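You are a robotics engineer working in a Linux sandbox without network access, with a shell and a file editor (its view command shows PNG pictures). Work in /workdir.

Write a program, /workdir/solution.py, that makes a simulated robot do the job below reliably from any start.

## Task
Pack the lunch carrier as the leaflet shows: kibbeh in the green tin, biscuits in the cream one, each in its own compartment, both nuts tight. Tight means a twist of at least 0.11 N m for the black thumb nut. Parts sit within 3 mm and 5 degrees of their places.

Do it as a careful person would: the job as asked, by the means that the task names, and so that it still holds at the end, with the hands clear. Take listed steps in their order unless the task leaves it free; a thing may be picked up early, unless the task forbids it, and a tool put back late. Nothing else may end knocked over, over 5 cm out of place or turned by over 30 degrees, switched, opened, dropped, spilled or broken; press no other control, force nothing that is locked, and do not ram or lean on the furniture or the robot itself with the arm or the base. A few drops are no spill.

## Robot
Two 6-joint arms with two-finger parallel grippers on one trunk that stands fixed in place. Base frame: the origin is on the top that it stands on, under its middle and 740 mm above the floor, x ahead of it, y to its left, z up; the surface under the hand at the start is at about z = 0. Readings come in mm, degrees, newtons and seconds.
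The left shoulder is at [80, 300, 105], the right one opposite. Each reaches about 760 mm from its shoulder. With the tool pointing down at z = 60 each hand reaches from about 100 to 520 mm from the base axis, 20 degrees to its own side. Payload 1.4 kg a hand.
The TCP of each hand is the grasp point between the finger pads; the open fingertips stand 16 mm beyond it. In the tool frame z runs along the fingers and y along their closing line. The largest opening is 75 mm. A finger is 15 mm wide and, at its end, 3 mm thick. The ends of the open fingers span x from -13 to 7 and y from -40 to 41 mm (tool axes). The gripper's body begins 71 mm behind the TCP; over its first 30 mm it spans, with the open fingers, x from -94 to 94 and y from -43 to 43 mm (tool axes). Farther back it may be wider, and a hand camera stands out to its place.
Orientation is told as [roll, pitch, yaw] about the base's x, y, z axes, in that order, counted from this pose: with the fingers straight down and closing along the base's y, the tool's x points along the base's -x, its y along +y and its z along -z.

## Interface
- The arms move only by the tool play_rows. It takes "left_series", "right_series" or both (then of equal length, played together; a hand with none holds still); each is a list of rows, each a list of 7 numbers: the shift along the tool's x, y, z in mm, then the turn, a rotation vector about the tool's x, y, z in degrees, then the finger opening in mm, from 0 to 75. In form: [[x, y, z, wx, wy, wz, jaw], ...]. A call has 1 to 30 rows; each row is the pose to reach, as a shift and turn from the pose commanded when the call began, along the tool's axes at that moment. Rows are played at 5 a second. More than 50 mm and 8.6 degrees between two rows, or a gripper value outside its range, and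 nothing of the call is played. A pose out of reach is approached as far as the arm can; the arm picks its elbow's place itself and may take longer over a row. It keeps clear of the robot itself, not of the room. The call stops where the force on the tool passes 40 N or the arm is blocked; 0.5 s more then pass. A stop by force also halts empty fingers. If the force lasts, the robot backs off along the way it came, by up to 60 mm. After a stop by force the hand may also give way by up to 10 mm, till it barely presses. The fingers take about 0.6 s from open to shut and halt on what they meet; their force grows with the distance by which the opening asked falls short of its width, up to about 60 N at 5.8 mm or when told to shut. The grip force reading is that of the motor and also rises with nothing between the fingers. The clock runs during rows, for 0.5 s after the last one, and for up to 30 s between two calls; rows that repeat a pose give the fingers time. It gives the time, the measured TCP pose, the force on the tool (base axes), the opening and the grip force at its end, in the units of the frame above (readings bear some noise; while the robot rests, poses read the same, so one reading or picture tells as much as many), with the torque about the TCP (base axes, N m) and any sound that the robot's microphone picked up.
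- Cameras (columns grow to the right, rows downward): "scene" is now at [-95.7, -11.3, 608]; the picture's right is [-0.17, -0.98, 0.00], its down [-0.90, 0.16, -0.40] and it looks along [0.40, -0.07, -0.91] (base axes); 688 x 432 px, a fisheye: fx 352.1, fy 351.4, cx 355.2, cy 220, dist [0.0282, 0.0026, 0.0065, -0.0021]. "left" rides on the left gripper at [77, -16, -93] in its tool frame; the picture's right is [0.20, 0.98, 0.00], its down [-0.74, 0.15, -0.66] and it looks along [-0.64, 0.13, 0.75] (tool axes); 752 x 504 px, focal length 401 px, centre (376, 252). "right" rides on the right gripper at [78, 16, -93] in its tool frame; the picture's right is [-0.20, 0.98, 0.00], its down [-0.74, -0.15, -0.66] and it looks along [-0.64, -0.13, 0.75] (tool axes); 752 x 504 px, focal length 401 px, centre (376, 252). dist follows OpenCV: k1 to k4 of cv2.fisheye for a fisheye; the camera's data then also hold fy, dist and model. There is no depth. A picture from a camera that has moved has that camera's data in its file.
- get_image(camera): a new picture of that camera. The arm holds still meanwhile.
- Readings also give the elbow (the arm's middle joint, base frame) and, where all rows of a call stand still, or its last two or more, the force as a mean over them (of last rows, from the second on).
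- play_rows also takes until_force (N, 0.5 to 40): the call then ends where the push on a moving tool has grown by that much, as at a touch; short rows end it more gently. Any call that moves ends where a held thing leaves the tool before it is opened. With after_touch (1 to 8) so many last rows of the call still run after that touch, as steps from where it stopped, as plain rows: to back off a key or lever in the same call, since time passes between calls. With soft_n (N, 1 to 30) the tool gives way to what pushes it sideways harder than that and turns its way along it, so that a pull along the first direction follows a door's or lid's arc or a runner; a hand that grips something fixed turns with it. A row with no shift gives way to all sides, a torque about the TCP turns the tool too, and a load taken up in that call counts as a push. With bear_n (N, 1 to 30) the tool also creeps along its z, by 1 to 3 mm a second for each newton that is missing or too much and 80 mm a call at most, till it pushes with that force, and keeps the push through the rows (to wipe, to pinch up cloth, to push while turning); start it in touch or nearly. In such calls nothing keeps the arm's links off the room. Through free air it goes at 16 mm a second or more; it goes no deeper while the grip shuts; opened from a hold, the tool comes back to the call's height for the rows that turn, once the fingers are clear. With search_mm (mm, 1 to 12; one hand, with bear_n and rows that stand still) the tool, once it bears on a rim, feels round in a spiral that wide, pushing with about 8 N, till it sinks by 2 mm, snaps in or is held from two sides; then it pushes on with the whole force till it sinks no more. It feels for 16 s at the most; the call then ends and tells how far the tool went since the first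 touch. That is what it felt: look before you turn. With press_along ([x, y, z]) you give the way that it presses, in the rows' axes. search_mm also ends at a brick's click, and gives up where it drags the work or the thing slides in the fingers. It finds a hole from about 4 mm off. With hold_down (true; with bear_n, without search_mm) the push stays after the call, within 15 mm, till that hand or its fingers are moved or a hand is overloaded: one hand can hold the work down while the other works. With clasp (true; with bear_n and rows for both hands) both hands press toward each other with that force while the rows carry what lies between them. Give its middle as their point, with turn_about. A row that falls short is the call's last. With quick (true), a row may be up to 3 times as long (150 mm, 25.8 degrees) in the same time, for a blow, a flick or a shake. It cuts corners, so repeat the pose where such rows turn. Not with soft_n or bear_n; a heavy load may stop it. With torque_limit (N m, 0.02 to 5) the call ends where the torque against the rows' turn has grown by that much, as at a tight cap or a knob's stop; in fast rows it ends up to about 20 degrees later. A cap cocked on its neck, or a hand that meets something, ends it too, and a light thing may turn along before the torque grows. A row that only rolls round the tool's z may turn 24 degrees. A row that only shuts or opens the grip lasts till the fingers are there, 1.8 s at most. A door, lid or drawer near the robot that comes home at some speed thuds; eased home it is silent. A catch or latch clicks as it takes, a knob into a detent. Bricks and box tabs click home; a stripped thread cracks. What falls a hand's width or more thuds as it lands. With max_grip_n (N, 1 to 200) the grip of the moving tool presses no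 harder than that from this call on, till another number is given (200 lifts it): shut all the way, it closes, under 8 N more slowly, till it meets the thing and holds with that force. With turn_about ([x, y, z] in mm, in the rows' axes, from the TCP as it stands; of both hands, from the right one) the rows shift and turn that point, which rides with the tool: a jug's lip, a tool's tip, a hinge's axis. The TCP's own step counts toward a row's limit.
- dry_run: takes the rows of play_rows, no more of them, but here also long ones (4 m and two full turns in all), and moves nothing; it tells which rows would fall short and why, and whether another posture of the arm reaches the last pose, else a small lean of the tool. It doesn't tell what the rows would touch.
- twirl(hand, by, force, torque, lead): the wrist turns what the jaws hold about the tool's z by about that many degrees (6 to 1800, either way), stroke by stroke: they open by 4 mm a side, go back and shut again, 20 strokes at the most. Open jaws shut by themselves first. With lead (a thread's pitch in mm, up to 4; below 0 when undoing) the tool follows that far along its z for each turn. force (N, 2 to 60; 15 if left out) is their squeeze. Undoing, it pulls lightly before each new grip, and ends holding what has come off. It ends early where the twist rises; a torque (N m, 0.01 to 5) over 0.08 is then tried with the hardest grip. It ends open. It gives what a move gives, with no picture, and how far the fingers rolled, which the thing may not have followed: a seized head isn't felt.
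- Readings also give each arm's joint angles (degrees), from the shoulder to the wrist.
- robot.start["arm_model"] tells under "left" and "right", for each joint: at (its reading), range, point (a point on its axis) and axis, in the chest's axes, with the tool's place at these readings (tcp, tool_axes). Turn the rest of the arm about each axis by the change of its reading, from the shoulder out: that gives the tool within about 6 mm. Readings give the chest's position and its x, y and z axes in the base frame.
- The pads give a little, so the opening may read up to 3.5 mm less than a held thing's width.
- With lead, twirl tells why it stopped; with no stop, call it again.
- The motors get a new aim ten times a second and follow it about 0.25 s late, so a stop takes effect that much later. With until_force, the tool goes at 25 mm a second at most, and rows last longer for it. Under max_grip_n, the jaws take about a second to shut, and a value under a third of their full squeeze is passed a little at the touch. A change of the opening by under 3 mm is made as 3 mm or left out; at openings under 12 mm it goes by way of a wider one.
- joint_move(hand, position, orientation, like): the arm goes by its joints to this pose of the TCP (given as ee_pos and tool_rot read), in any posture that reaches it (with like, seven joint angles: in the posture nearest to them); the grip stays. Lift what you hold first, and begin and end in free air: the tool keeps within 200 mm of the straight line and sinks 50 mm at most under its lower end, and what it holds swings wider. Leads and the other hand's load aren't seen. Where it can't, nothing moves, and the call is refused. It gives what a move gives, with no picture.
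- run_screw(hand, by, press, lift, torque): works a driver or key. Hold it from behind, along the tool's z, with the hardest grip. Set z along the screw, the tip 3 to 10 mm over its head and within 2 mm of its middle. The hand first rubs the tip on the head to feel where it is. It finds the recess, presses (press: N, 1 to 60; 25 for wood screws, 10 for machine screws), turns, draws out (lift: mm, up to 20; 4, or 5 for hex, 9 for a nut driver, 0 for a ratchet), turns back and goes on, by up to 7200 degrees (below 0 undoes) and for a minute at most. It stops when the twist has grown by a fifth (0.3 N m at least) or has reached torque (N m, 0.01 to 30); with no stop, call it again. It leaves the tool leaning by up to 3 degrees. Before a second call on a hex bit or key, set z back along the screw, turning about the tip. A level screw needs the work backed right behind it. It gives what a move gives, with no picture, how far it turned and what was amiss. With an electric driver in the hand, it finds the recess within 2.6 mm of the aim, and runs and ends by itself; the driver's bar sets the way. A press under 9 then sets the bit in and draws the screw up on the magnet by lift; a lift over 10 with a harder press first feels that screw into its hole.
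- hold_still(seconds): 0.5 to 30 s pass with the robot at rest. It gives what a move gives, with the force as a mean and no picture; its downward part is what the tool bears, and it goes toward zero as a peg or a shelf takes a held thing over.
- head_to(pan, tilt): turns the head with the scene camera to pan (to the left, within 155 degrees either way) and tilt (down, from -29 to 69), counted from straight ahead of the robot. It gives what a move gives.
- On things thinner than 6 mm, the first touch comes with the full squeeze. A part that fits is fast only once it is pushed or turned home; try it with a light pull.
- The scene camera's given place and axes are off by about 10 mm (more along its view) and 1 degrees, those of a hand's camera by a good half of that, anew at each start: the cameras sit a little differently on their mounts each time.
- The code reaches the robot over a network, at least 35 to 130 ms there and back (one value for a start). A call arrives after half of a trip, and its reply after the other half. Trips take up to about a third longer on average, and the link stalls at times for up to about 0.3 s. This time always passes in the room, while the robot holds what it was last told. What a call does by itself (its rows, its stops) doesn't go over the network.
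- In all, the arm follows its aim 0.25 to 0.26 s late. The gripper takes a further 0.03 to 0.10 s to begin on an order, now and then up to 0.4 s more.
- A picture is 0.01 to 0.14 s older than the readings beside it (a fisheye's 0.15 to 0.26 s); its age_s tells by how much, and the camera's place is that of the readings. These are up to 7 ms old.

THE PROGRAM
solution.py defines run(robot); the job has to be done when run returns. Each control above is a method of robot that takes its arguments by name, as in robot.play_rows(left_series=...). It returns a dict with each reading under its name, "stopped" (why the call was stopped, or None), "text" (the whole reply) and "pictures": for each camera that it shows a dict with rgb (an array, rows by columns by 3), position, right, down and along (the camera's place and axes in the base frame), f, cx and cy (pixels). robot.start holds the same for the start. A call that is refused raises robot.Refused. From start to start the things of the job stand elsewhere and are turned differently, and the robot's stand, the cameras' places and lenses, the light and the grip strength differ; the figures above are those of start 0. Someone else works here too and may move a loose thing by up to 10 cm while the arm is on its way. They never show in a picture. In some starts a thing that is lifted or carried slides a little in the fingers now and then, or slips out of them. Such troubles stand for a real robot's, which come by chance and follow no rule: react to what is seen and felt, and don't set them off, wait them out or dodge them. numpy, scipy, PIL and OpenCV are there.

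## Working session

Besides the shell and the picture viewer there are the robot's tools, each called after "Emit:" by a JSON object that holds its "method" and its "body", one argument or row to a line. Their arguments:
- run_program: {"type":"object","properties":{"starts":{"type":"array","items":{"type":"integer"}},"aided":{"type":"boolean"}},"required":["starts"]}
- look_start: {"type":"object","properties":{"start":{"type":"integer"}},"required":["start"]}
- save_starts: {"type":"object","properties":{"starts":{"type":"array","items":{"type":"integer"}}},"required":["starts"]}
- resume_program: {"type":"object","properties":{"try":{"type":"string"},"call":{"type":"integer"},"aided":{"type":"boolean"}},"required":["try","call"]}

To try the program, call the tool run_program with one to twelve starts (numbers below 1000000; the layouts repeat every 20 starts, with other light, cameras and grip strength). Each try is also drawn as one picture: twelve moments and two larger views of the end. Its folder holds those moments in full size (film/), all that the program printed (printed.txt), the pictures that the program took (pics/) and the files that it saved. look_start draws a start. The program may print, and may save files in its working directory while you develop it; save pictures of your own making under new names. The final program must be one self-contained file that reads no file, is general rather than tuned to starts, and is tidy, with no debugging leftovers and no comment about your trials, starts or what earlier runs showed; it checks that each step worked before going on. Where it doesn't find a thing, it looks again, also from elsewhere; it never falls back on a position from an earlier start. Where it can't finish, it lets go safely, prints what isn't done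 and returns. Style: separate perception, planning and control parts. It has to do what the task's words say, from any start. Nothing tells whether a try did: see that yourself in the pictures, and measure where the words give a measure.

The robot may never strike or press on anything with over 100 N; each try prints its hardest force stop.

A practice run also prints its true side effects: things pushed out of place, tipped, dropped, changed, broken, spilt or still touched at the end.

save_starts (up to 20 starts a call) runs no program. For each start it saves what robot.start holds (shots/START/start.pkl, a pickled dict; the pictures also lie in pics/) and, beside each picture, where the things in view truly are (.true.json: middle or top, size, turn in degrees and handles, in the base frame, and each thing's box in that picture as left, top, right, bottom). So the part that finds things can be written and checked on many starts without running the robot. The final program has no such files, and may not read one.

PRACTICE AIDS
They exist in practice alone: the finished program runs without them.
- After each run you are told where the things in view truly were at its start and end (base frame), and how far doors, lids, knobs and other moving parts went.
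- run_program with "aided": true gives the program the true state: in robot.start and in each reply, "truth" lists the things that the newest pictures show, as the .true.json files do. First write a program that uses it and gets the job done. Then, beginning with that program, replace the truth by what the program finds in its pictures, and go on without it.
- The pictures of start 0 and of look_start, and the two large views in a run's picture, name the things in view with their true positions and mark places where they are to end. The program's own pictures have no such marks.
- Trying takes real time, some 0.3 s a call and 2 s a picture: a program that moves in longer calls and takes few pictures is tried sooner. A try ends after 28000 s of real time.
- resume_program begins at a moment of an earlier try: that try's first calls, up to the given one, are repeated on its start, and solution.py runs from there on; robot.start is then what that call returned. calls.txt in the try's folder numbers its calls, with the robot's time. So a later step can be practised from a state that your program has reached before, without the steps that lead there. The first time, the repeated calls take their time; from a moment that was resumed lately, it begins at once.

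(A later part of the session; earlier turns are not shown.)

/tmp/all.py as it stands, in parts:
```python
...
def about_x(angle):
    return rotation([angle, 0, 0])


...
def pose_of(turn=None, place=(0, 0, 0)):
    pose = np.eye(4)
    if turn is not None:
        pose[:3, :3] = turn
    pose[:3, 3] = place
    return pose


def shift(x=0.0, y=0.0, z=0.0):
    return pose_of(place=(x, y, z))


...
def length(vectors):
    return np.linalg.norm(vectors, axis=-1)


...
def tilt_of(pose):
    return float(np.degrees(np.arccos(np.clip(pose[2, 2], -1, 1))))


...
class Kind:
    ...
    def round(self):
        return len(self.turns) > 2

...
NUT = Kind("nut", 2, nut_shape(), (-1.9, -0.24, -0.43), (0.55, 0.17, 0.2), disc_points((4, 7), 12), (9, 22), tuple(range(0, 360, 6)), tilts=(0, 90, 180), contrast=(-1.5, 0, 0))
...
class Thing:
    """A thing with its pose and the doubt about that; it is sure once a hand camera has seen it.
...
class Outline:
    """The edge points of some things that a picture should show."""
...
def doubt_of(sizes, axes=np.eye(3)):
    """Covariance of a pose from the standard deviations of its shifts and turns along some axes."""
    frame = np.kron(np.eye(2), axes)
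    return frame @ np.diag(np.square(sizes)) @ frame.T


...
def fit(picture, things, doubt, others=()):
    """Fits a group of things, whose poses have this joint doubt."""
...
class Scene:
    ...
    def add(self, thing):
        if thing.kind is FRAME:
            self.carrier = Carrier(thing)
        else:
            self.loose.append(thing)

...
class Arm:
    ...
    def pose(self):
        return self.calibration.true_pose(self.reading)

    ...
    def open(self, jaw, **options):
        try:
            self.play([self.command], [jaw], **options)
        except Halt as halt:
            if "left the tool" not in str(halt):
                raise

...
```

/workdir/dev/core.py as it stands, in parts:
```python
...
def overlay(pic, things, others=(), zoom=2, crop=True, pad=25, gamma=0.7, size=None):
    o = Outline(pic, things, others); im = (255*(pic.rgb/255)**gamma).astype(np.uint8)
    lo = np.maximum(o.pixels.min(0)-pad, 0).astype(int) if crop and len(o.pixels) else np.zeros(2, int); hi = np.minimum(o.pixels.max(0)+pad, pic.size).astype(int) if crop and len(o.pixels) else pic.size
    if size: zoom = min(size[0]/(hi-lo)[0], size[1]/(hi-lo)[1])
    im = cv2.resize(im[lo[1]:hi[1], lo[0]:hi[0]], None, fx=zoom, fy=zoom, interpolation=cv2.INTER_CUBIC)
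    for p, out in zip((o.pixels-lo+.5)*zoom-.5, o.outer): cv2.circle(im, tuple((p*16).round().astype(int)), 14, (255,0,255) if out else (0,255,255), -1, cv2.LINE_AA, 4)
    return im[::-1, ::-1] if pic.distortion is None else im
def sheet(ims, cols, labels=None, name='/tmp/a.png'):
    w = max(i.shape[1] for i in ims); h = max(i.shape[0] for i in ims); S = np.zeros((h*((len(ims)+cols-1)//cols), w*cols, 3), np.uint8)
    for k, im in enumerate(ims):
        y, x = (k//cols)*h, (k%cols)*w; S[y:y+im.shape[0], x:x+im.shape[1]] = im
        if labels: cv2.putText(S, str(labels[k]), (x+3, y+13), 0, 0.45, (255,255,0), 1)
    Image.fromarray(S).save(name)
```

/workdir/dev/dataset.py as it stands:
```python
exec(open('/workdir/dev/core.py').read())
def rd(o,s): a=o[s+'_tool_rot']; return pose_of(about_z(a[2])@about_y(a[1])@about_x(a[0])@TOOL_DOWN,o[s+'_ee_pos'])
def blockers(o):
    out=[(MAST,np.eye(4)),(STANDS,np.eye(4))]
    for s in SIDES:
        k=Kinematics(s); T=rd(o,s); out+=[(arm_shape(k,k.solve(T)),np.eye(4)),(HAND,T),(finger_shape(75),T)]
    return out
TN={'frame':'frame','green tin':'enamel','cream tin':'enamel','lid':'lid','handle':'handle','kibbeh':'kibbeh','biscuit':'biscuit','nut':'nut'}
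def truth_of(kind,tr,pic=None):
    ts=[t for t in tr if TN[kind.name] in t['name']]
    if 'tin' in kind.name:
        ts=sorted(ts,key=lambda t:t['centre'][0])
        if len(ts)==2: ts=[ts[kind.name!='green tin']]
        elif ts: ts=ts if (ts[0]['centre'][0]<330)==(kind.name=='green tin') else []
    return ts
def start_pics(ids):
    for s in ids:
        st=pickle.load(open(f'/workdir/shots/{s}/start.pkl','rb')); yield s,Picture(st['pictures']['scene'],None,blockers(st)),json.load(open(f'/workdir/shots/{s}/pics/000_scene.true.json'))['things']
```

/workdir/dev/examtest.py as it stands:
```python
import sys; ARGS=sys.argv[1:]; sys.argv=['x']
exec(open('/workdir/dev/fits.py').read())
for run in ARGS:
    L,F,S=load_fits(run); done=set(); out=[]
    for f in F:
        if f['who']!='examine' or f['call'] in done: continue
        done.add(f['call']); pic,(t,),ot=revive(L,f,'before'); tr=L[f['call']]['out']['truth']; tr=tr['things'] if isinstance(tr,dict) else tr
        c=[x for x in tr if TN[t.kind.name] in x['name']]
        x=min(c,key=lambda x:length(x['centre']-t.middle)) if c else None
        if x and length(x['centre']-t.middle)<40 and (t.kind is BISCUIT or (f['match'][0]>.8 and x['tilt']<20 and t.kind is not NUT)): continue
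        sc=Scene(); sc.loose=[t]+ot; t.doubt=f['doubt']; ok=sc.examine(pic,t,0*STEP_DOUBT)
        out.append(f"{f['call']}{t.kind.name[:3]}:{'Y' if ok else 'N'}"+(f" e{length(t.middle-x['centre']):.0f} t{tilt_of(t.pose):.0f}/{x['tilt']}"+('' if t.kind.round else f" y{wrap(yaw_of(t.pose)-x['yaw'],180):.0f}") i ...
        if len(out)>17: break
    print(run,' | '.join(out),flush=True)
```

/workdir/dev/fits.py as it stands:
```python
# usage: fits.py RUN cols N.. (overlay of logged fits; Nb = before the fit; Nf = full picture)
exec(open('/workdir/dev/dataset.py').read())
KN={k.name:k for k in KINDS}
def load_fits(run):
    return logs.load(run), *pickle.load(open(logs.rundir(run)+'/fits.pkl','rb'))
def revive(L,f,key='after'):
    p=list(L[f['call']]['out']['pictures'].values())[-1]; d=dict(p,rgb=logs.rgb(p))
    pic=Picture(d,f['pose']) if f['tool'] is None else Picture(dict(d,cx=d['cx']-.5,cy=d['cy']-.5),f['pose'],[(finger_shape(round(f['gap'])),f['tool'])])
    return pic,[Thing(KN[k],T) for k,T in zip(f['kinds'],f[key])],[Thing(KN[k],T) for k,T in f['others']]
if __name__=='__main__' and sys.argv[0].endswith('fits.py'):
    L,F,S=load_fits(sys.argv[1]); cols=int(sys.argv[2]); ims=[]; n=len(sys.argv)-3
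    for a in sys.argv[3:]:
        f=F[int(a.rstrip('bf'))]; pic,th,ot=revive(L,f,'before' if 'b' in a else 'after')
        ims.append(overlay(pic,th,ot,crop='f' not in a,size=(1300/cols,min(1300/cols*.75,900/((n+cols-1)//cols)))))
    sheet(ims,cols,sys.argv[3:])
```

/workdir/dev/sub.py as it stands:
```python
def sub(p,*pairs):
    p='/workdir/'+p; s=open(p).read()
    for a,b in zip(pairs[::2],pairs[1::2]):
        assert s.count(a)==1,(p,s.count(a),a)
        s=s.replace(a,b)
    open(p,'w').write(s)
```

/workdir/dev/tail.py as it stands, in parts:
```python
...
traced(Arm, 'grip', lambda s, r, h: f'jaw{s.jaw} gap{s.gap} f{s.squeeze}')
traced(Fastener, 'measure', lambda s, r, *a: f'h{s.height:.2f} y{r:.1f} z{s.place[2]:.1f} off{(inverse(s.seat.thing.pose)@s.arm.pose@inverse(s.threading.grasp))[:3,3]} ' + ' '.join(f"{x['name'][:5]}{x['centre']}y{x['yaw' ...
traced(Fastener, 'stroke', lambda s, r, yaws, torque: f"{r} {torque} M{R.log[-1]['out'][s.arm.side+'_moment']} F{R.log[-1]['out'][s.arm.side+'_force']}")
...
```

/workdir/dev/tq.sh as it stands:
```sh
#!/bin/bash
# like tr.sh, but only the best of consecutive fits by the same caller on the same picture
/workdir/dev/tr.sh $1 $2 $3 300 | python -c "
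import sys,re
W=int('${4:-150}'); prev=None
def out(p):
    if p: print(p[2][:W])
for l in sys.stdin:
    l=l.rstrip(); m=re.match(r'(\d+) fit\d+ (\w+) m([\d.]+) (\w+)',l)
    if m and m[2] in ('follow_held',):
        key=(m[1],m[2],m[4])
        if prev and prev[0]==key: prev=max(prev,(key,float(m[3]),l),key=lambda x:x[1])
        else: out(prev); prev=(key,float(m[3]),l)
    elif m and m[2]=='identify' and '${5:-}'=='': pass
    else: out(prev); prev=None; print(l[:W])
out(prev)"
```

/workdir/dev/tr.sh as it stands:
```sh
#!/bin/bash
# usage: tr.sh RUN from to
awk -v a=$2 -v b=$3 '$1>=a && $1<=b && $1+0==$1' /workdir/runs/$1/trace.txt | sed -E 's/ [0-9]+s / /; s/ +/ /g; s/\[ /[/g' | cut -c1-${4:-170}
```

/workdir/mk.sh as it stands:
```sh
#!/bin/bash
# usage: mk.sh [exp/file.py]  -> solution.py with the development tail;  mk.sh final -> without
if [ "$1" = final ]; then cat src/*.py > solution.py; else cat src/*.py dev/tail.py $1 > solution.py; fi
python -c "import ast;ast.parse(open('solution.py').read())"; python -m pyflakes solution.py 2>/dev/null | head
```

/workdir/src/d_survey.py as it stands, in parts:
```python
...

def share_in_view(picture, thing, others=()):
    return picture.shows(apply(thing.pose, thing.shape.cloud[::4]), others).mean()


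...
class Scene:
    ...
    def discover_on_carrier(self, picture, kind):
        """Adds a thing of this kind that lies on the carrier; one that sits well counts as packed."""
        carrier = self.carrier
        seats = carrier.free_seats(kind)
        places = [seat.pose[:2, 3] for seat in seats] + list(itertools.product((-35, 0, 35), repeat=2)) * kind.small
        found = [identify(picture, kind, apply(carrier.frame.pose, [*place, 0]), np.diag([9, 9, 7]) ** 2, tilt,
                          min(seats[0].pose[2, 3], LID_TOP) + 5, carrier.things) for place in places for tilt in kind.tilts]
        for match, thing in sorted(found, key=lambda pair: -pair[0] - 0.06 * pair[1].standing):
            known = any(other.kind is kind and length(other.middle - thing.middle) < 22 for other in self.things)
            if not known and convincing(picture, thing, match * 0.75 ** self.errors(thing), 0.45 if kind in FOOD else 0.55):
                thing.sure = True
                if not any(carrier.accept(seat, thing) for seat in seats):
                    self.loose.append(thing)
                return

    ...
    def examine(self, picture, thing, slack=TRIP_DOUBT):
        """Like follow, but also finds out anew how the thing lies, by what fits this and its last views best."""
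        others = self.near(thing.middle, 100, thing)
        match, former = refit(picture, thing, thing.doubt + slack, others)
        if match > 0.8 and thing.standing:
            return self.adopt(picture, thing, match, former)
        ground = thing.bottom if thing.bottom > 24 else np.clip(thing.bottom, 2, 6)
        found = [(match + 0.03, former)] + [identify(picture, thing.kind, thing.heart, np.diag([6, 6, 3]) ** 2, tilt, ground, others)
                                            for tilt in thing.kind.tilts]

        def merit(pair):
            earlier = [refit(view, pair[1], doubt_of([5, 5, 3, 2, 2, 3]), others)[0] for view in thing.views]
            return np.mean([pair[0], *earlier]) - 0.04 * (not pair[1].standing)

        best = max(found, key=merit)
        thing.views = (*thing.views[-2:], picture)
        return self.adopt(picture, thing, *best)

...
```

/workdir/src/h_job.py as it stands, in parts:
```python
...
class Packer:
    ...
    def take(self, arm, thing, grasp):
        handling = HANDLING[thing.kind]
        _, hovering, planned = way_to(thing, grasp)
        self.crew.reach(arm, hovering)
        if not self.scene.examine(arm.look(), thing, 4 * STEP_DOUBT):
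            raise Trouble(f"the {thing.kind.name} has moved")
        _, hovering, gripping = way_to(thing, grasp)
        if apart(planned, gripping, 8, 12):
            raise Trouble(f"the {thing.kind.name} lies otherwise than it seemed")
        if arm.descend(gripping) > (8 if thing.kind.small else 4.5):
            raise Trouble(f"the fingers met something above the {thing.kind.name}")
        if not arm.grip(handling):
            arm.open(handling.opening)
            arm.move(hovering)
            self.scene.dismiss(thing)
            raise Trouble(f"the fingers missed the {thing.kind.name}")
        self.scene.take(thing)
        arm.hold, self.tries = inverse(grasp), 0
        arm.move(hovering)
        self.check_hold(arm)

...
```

```bash
cd /workdir; cat > dev/nuttest.py <<'E'
import sys; A=sys.argv[1:]; sys.argv=['x']
exec(open('/workdir/dev/fits.py').read())
ims=[]; labels=[]
for d in sorted(sum((glob.glob(f'/workdir/runs/{a}*') for a in A),[])):
    run=os.path.basename(d); L,F,_=load_fits(run); done=set(); out=[]
    for f in F:
        if f['kinds'][0]!='nut' or f['who'] not in ('examine','follow_held') or f['call'] in done: continue
        done.add(f['call']); pic,(t,),ot=revive(L,f)
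        tr=L[f['call']]['out']['truth']; tr=tr['things'] if isinstance(tr,dict) else tr
        c=[x for x in tr if 'nut' in x['name'] and length(x['centre']-t.middle)<20]
        if not c or 40<c[0]['tilt']<140: continue
        held=f['who']=='follow_held'
        if held and out and out[-1][0]=='H': continue
        up=t.pose if t.standing else t.pose@shift(z=26)@pose_of(about_x(180))@shift(z=12) if 0 else t.pose if tilt_of(t.pose)<90 else t.pose@shift(z=13)@pose_of(about_x(180))@shift(z=-13)
        dn=up@shift(z=13)@pose_of(about_x(180))@shift(z=-13); r=[]
        for P in (up,dn):
            th=Thing(NUT,P); res=fit(pic,[th],doubt_of([2,2,2,2,2,1]),ot); r.append((res.overall,th.bottom,res.support))
        out.append(f"{'H' if held else 'E'}{f['call']} T{c[0]['tilt']} {r[0][0]:.2f}/{r[1][0]:.2f} b{r[0][1]-(c[0]['centre'][2]-9.5):.0f}")
        if len(A)==1 and len(ims)<24: ims.append(overlay(pic,[t],size=(210,210),gamma=.45,pad=12) if 0 else None); o=Outline(pic,[t]); lo=np.maximum(o.pixels.min(0)-12,0).astype(int); hi=(o.pixels.max(0)+12).astype(int); ims[-1]=cv2.resize((255*(pic.rgb[lo[1]:hi[1],lo[0]:hi[0]]/255)**.5).astype(np.uint8),(210,210),interpolation=cv2.INTER_CUBIC)[::-1,::-1]; labels.append(out[-1][:22])
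    print(run,' | '.join(out),flush=True)
if ims: sheet(ims,6,labels)
E
python dev/nuttest.py 044_start70
```

```text
044_start70 E818 T0 0.89/0.62 b-2 | E821 T0 0.92/0.59 b-2 | H832 T0 0.90/0.59 b-1 | E859 T180 0.85/0.85 b4 | E862 T180 0.89/0.90 b5 | E877 T180 0.92/0.85 b-7 | E880 T180 0.84/0.87 b-7 | E892 T180 0.83/0.85 b-7 | E895 T180 0.85/0.83 b-7 | E908 T180 0.89/0.85 b5 | E911 T180 0.89/0.86 b5 | E925 T180 0.79/0.84 b-8 | E928 T180 0.85/0.85 b-7 | H941 T179 0.86/0.77 b-6 | E1001 T0 0.83/0.60 b-2 | E1004 T0 0.67/0.50 b-3 | E1010 T0 0.82/0.63 b-0 | E1013 T0 0.80/0.62 b-0 | H1025 T0 0.92/0.71 b0
```

View /tmp/a.png

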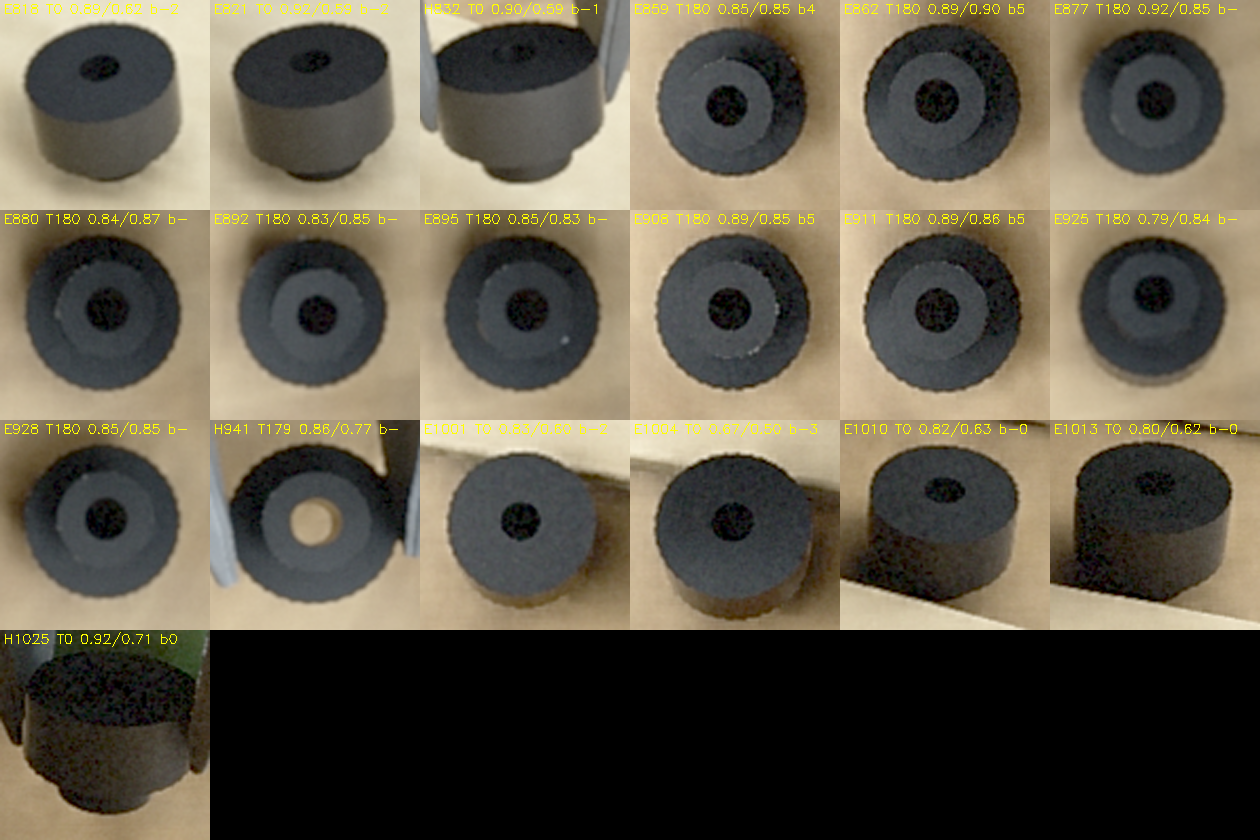

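```bash
cd /workdir; (python dev/nuttest.py 036 042 > /tmp/e1.txt 2>&1 & python dev/nuttest.py 037 043 044 035 > /tmp/e2.txt 2>&1; wait); python - <<'E'
import re,numpy as np,collections
S=collections.defaultdict(list)
for line in open('/tmp/e1.txt').read().split('\n')+open('/tmp/e2.txt').read().split('\n'):
    for m in re.finditer(r'([HE])(\d+) T(\d+) ([\d.]+)/([\d.]+)',line):
        d=float(m[4])-float(m[5]); S[m[1],int(m[3])>90].append(d)
        if (int(m[3])<90 and d<.13) or (int(m[3])>90 and d>.03): print(line.split()[0],m[0])
for k in S: print(k,len(S[k]),np.percentile(S[k],[0,2,5,25,50,75,95,100]).round(2))
E
```

```text
042_start71 H884 T1 0.87/0.77
037_start50 E828 T180 0.90/0.85
044_start63 H1025 T0 0.83/0.76
044_start63 H1069 T1 0.86/0.76
044_start70 E877 T180 0.92/0.85
044_start70 E908 T180 0.89/0.85
044_start70 E911 T180 0.89/0.86
044_start70 H941 T179 0.86/0.77
044_start79 E945 T4 0.36/0.29
('E', False) 167 [0.07 0.14 0.16 0.21 0.25 0.28 0.31 0.34]
('H', False) 65 [0.07 0.1  0.17 0.24 0.28 0.37 0.43 0.52]
('E', True) 14 [-0.05 -0.04 -0.04 -0.03 -0.01  0.03  0.06  0.07]
('H', True) 2 [-0.02 -0.02 -0.01  0.01  0.03  0.06  0.08  0.09]
```

```bash
cd /workdir; python - <<'E'
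exec(open('dev/sub.py').read())
sub('src/h_job.py','(8 if thing.kind.small else 4.5)','4.5')
sub('src/d_survey.py',
'''        if match > 0.8 and thing.standing:
''','''        if match > 0.8 and thing.standing and thing.kind is not NUT:
''',
'''            return np.mean([pair[0], *earlier]) - 0.04 * (not pair[1].standing)
''','''            return np.mean([pair[0], *earlier]) + allowance(pair[1])
''',
'''key=lambda pair: -pair[0] - 0.06 * pair[1].standing):''','''key=lambda pair: -pair[0] - allowance(pair[1])):''',
'''def share_in_view(''','''def allowance(thing):
    """What a way of lying counts for besides its match: a nut on its head shows every edge of an upright one, and more."""
    if thing.kind is NUT and tilt_of(thing.pose) > 150:
        return 0.12
    return 0.0 if thing.standing else -0.04


def share_in_view(''')
s=open('dev/examtest.py').read()
open('dev/examnut.py','w').write(s.replace("if f['who']!='examine' or","if f['kinds'][0]!='nut' or f['who']!='examine' or").replace("        out.append(","        if x and ok and abs(tilt_of(t.pose)-x['tilt'])<20 and length(t.middle-x['centre'])<9: out.append('.'); continue\n        out.append(").replace("len(out)>17","len(out)>40").replace("' | '.join","' '.join"))
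E
(python dev/examnut.py $(ls runs | grep -E '^(036|042|043)') > /tmp/e1.txt 2>&1 & python dev/examnut.py $(ls runs | grep -E '^(037|044|035)') > /tmp/e2.txt 2>&1; wait); cat /tmp/e1.txt /tmp/e2.txt | awk 'NF>1' | sed 's/_start/s/' | tr '\n' ';'
```

```text
036s26 . . . .;042s60 . . . .;042s62 . . . .;042s66 . . . . . .;042s68 . . 996nut:Y e10 t0/0 999nut:Y e11 t0/0;042s69 . . . .;042s71 . . 912nut:N e684 t0/0 . .;042s73 . . 877nut:N e493 t1/0 . .;042s74 . . . .;042s75 . . . .;042s76 . . . . .;042s77 . . . . 940nut:N e520 t1/0 1033nut:N e543 t1/0 1090nut:N e553 t1/0;037s41 . . . . . .;037s43 . . . . . .;037s44 . . . . . .;037s45 . . . . 1220nut:Y e11 t0/0 1223nut:Y e11 t0/0;037s47 . . . .;037s50 60nut:N e76 t0/180 . . 828nut:Y e11 t179/180 831nut:Y e10 t179/180 . . . . . .;037s52 . . . . . .;037s56 . .;037s57 . . . . . . . . . . . . . . . . . . . .;037s58 . .;037s59 . . 1251nut:N e866 t1/0 1254nut:N e848 t93/0 . . 1345nut:N e644 t93/0 . .;044s61 . . . .;044s63 . . . .;044s64 . . . .;044s65 . . . .;044s70 812nut:N e80 t0/180 . . 859nut:Y e12 t178/180 862nut:Y e13 t179/180 . . . . 908nut:Y e13 t179/180 911nut:Y e14 t179/180 . . . . . . . .;044s79 . . . .;044s80 . . . .;044s82 854nut:N e76 t0/0 . . . .;044s87 . . . .;044s97 . . . . . . . . . .;
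```

```bash
cd /workdir; dev/tq.sh 044_start70 850 945 150 | grep -v identify | cut -c1-150 | head -60
```

```text
850 fit458 follow_held m0.85 nut err[7.1 0.5 -0. ] t1.3/1
850 fit459 measure m0.75 frame err[5.1 -0.9 -0.1] y0.0 t0.7/0 handle err[5.8 -1.7 0.2] y0.2 t0.8/0
850 insert True [0.5 1. 2.9]
854 fit460 measure m0.68 frame err[4.8 0.1 -0.2] y0.0 t0.7/0 nut err[5.1 0.2 0.6] t0.7/0
854 accept True [-0.1 0.3 -0.5 -0.4 -0.1 0.1]
854 advance nut
854 choose left lean38 cost7.4 at[155.9 -271.8 14.5]
859 fit461 examine m0.85 nut err[3.2 -2.1 4.5] t2.9/180
859 choose left lean38 cost6.9 at[156.2 -270.1 14.5]
862 fit462 examine m0.88 nut err[3.1 -1.9 4.9] t0.3/180
870 descend left 5.1 err[0.1 -0.6 5.1 -0.4 0.3 -0. ]
870 TROUBLE advance Trouble('the fingers met something above the nut')
870 recover Trouble('the fingers met something above the nut')
874 take_stock nut err[3.1 -1.9 4.9] t0.0/180; frame err[0.3 -0.6 0. ] y0.4 t0.0/0; green tin err[0.4 -0.6 0. ] y0.4 t0.0/0; kibbeh [391.5 118.9 25. ]
874 advance nut
874 choose right lean30 cost3.5 at[156.1 -269.9 14.9]
877 fit464 examine m0.85 nut err[-1.6 1.1 -4.6] t0.4/180
877 choose right lean38 cost7.8 at[151.4 -266.9 5.4]
880 fit465 examine m0.82 nut err[-0.4 0.3 -6. ] t0.3/180
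886 descend left 6.3 err[0.4 -0.2 6.3 0. -0. 0.2]
886 TROUBLE advance Trouble('the fingers met something above the nut')
886 recover Trouble('the fingers met something above the nut')
889 take_stock nut err[-0.4 0.3 -6. ] t0.0/180; frame err[0.1 -0.8 0. ] y0.4 t0.0/0; green tin err[0.1 -0.8 0. ] y0.4 t0.0/0; kibbeh [391.3 118.7 25. 
889 advance nut
889 choose right lean38 cost8.6 at[152.6 -267.7 4. ]
892 fit467 examine m0.83 nut err[-1.5 0.7 -7.1] t0.6/180
892 choose right lean38 cost8.2 at[151.5 -267.3 2.9]
895 fit468 examine m0.84 nut err[-0.6 0.6 -6.7] t0.1/180
901 descend left 6.9 err[0. 0.4 6.9 0. 0.3 0.1]
901 TROUBLE advance Trouble('the fingers met something above the nut')
901 recover Trouble('the fingers met something above the nut')
904 take_stock nut err[-0.6 0.6 -6.7] t0.0/180; frame err[-0.3 -0.7 0. ] y0.4 t0.0/0; green tin err[-0.2 -0.7 0. ] y0.4 t0.0/0; kibbeh [390.9 118.8 25
904 advance nut
904 choose left lean30 cost8.8 at[152.4 -267.4 3.3]
908 fit470 examine m0.86 nut err[3.4 -1.9 4.4] t0.9/180
908 choose left lean38 cost8.9 at[156.4 -269.9 14.4]
911 fit471 examine m0.88 nut err[5.7 -1.6 4.9] t0.3/180
918 descend left 5.2 err[0.8 0.1 5.2 -0.3 0.1 0. ]
918 TROUBLE advance Trouble('the fingers met something above the nut')
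918 recover Trouble('the fingers met something above the nut')
922 take_stock nut err[5.7 -1.6 4.9] t0.0/180; frame err[-0.1 -0.6 0. ] y0.4 t0.0/0; green tin err[-0.1 -0.7 0. ] y0.4 t0.0/0; kibbeh [391. 118.8 25. 
922 advance nut
922 choose right lean15 cost3.5 at[158.7 -269.6 14.9]
925 fit473 examine m0.75 nut err[-1.9 0.5 -5.7] t1.3/180
925 choose right lean38 cost4.9 at[151.5 -267.7 10.4]
928 fit477 examine m0.83 nut err[-0.7 0. 1. ] t178.3/180
937 descend left 2.4 err[-0.6 0.3 2.4 0.2 -0.1 0.3]
938 grip jaw0 gap24.7 f59.3
941 fit485 follow_held m0.76 nut err[0.1 0.8 1.8] t177.3/179
941 set_down
945 fit498 follow_held m0.70 nut err[5.1 4.1 0.5] t108.5/105
```

```bash
cd /workdir; ./mk.sh; python dev/names.py; cat dev/replay.py | head -30; timeout 500 python dev/replay.py 044_start78 22 2>&1 | tail -5
```

```text
undefined self in top
unused restore
# open-loop replay of a logged run through the present program (catches plain errors); usage: replay.py RUN
import sys; ARGS=sys.argv[1:]; sys.argv=['x']
exec(open('/workdir/dev/fits.py').read())
import os; os.makedirs('/tmp/rp',exist_ok=True); os.chdir('/tmp/rp')
L=logs.load(ARGS[0])
def full(o):
    o=dict(o)
    if o.get('pictures'): o['pictures']={k:dict(p,rgb=logs.rgb(p)) for k,p in o['pictures'].items()}
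    return o
class Fake:
    class Refused(Exception): pass
    start=full(L[0]['out']); i=0; n=0
    def next_picture(s): return next(j for j in range(s.i+1,len(L)) if L[j]['call']=='get_image')
    def get_image(s,camera):
        s.i=s.next_picture(); s.n+=1
        if camera not in L[s.i]['out']['pictures'] or s.n>int(ARGS[1]): raise SystemExit(f'diverged at {s.i}')
        return full(L[s.i]['out'])
    def any(s,**k): return dict(L[s.next_picture()-1]['out'],stopped=None,pictures={})
    head_to=any
    def hold_still(s,**k):
        o=s.any()
        for side,a in JOB[0].crew.arms.items(): a.command=rd(o,side)
        return o
    def play_rows(s,**k):
        o=s.any(); side='left' if 'left_series' in k else 'right'; a=JOB[0].crew.arms[side]; row=k[side+'_series'][-1]; o[side+'_finger_gap']=25.0 if row[6]==0 and 'fasten' in ARGS else o[side+'_finger_gap']; T=a.command@twist(np.array(row[:6]))
        from scipy.spatial.transform import Rotation as Ro
        o[side+'_ee_pos']=T[:3,3].tolist(); o[side+'_tool_rot']=Ro.from_matrix(T[:3,:3]@TOOL_DOWN).as_euler('xyz',degrees=True).tolist(); return o
exec(open('/workdir/dev/tail.py').read())
fake=Fake()
if len(ARGS)>2:
diverged at 50
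```

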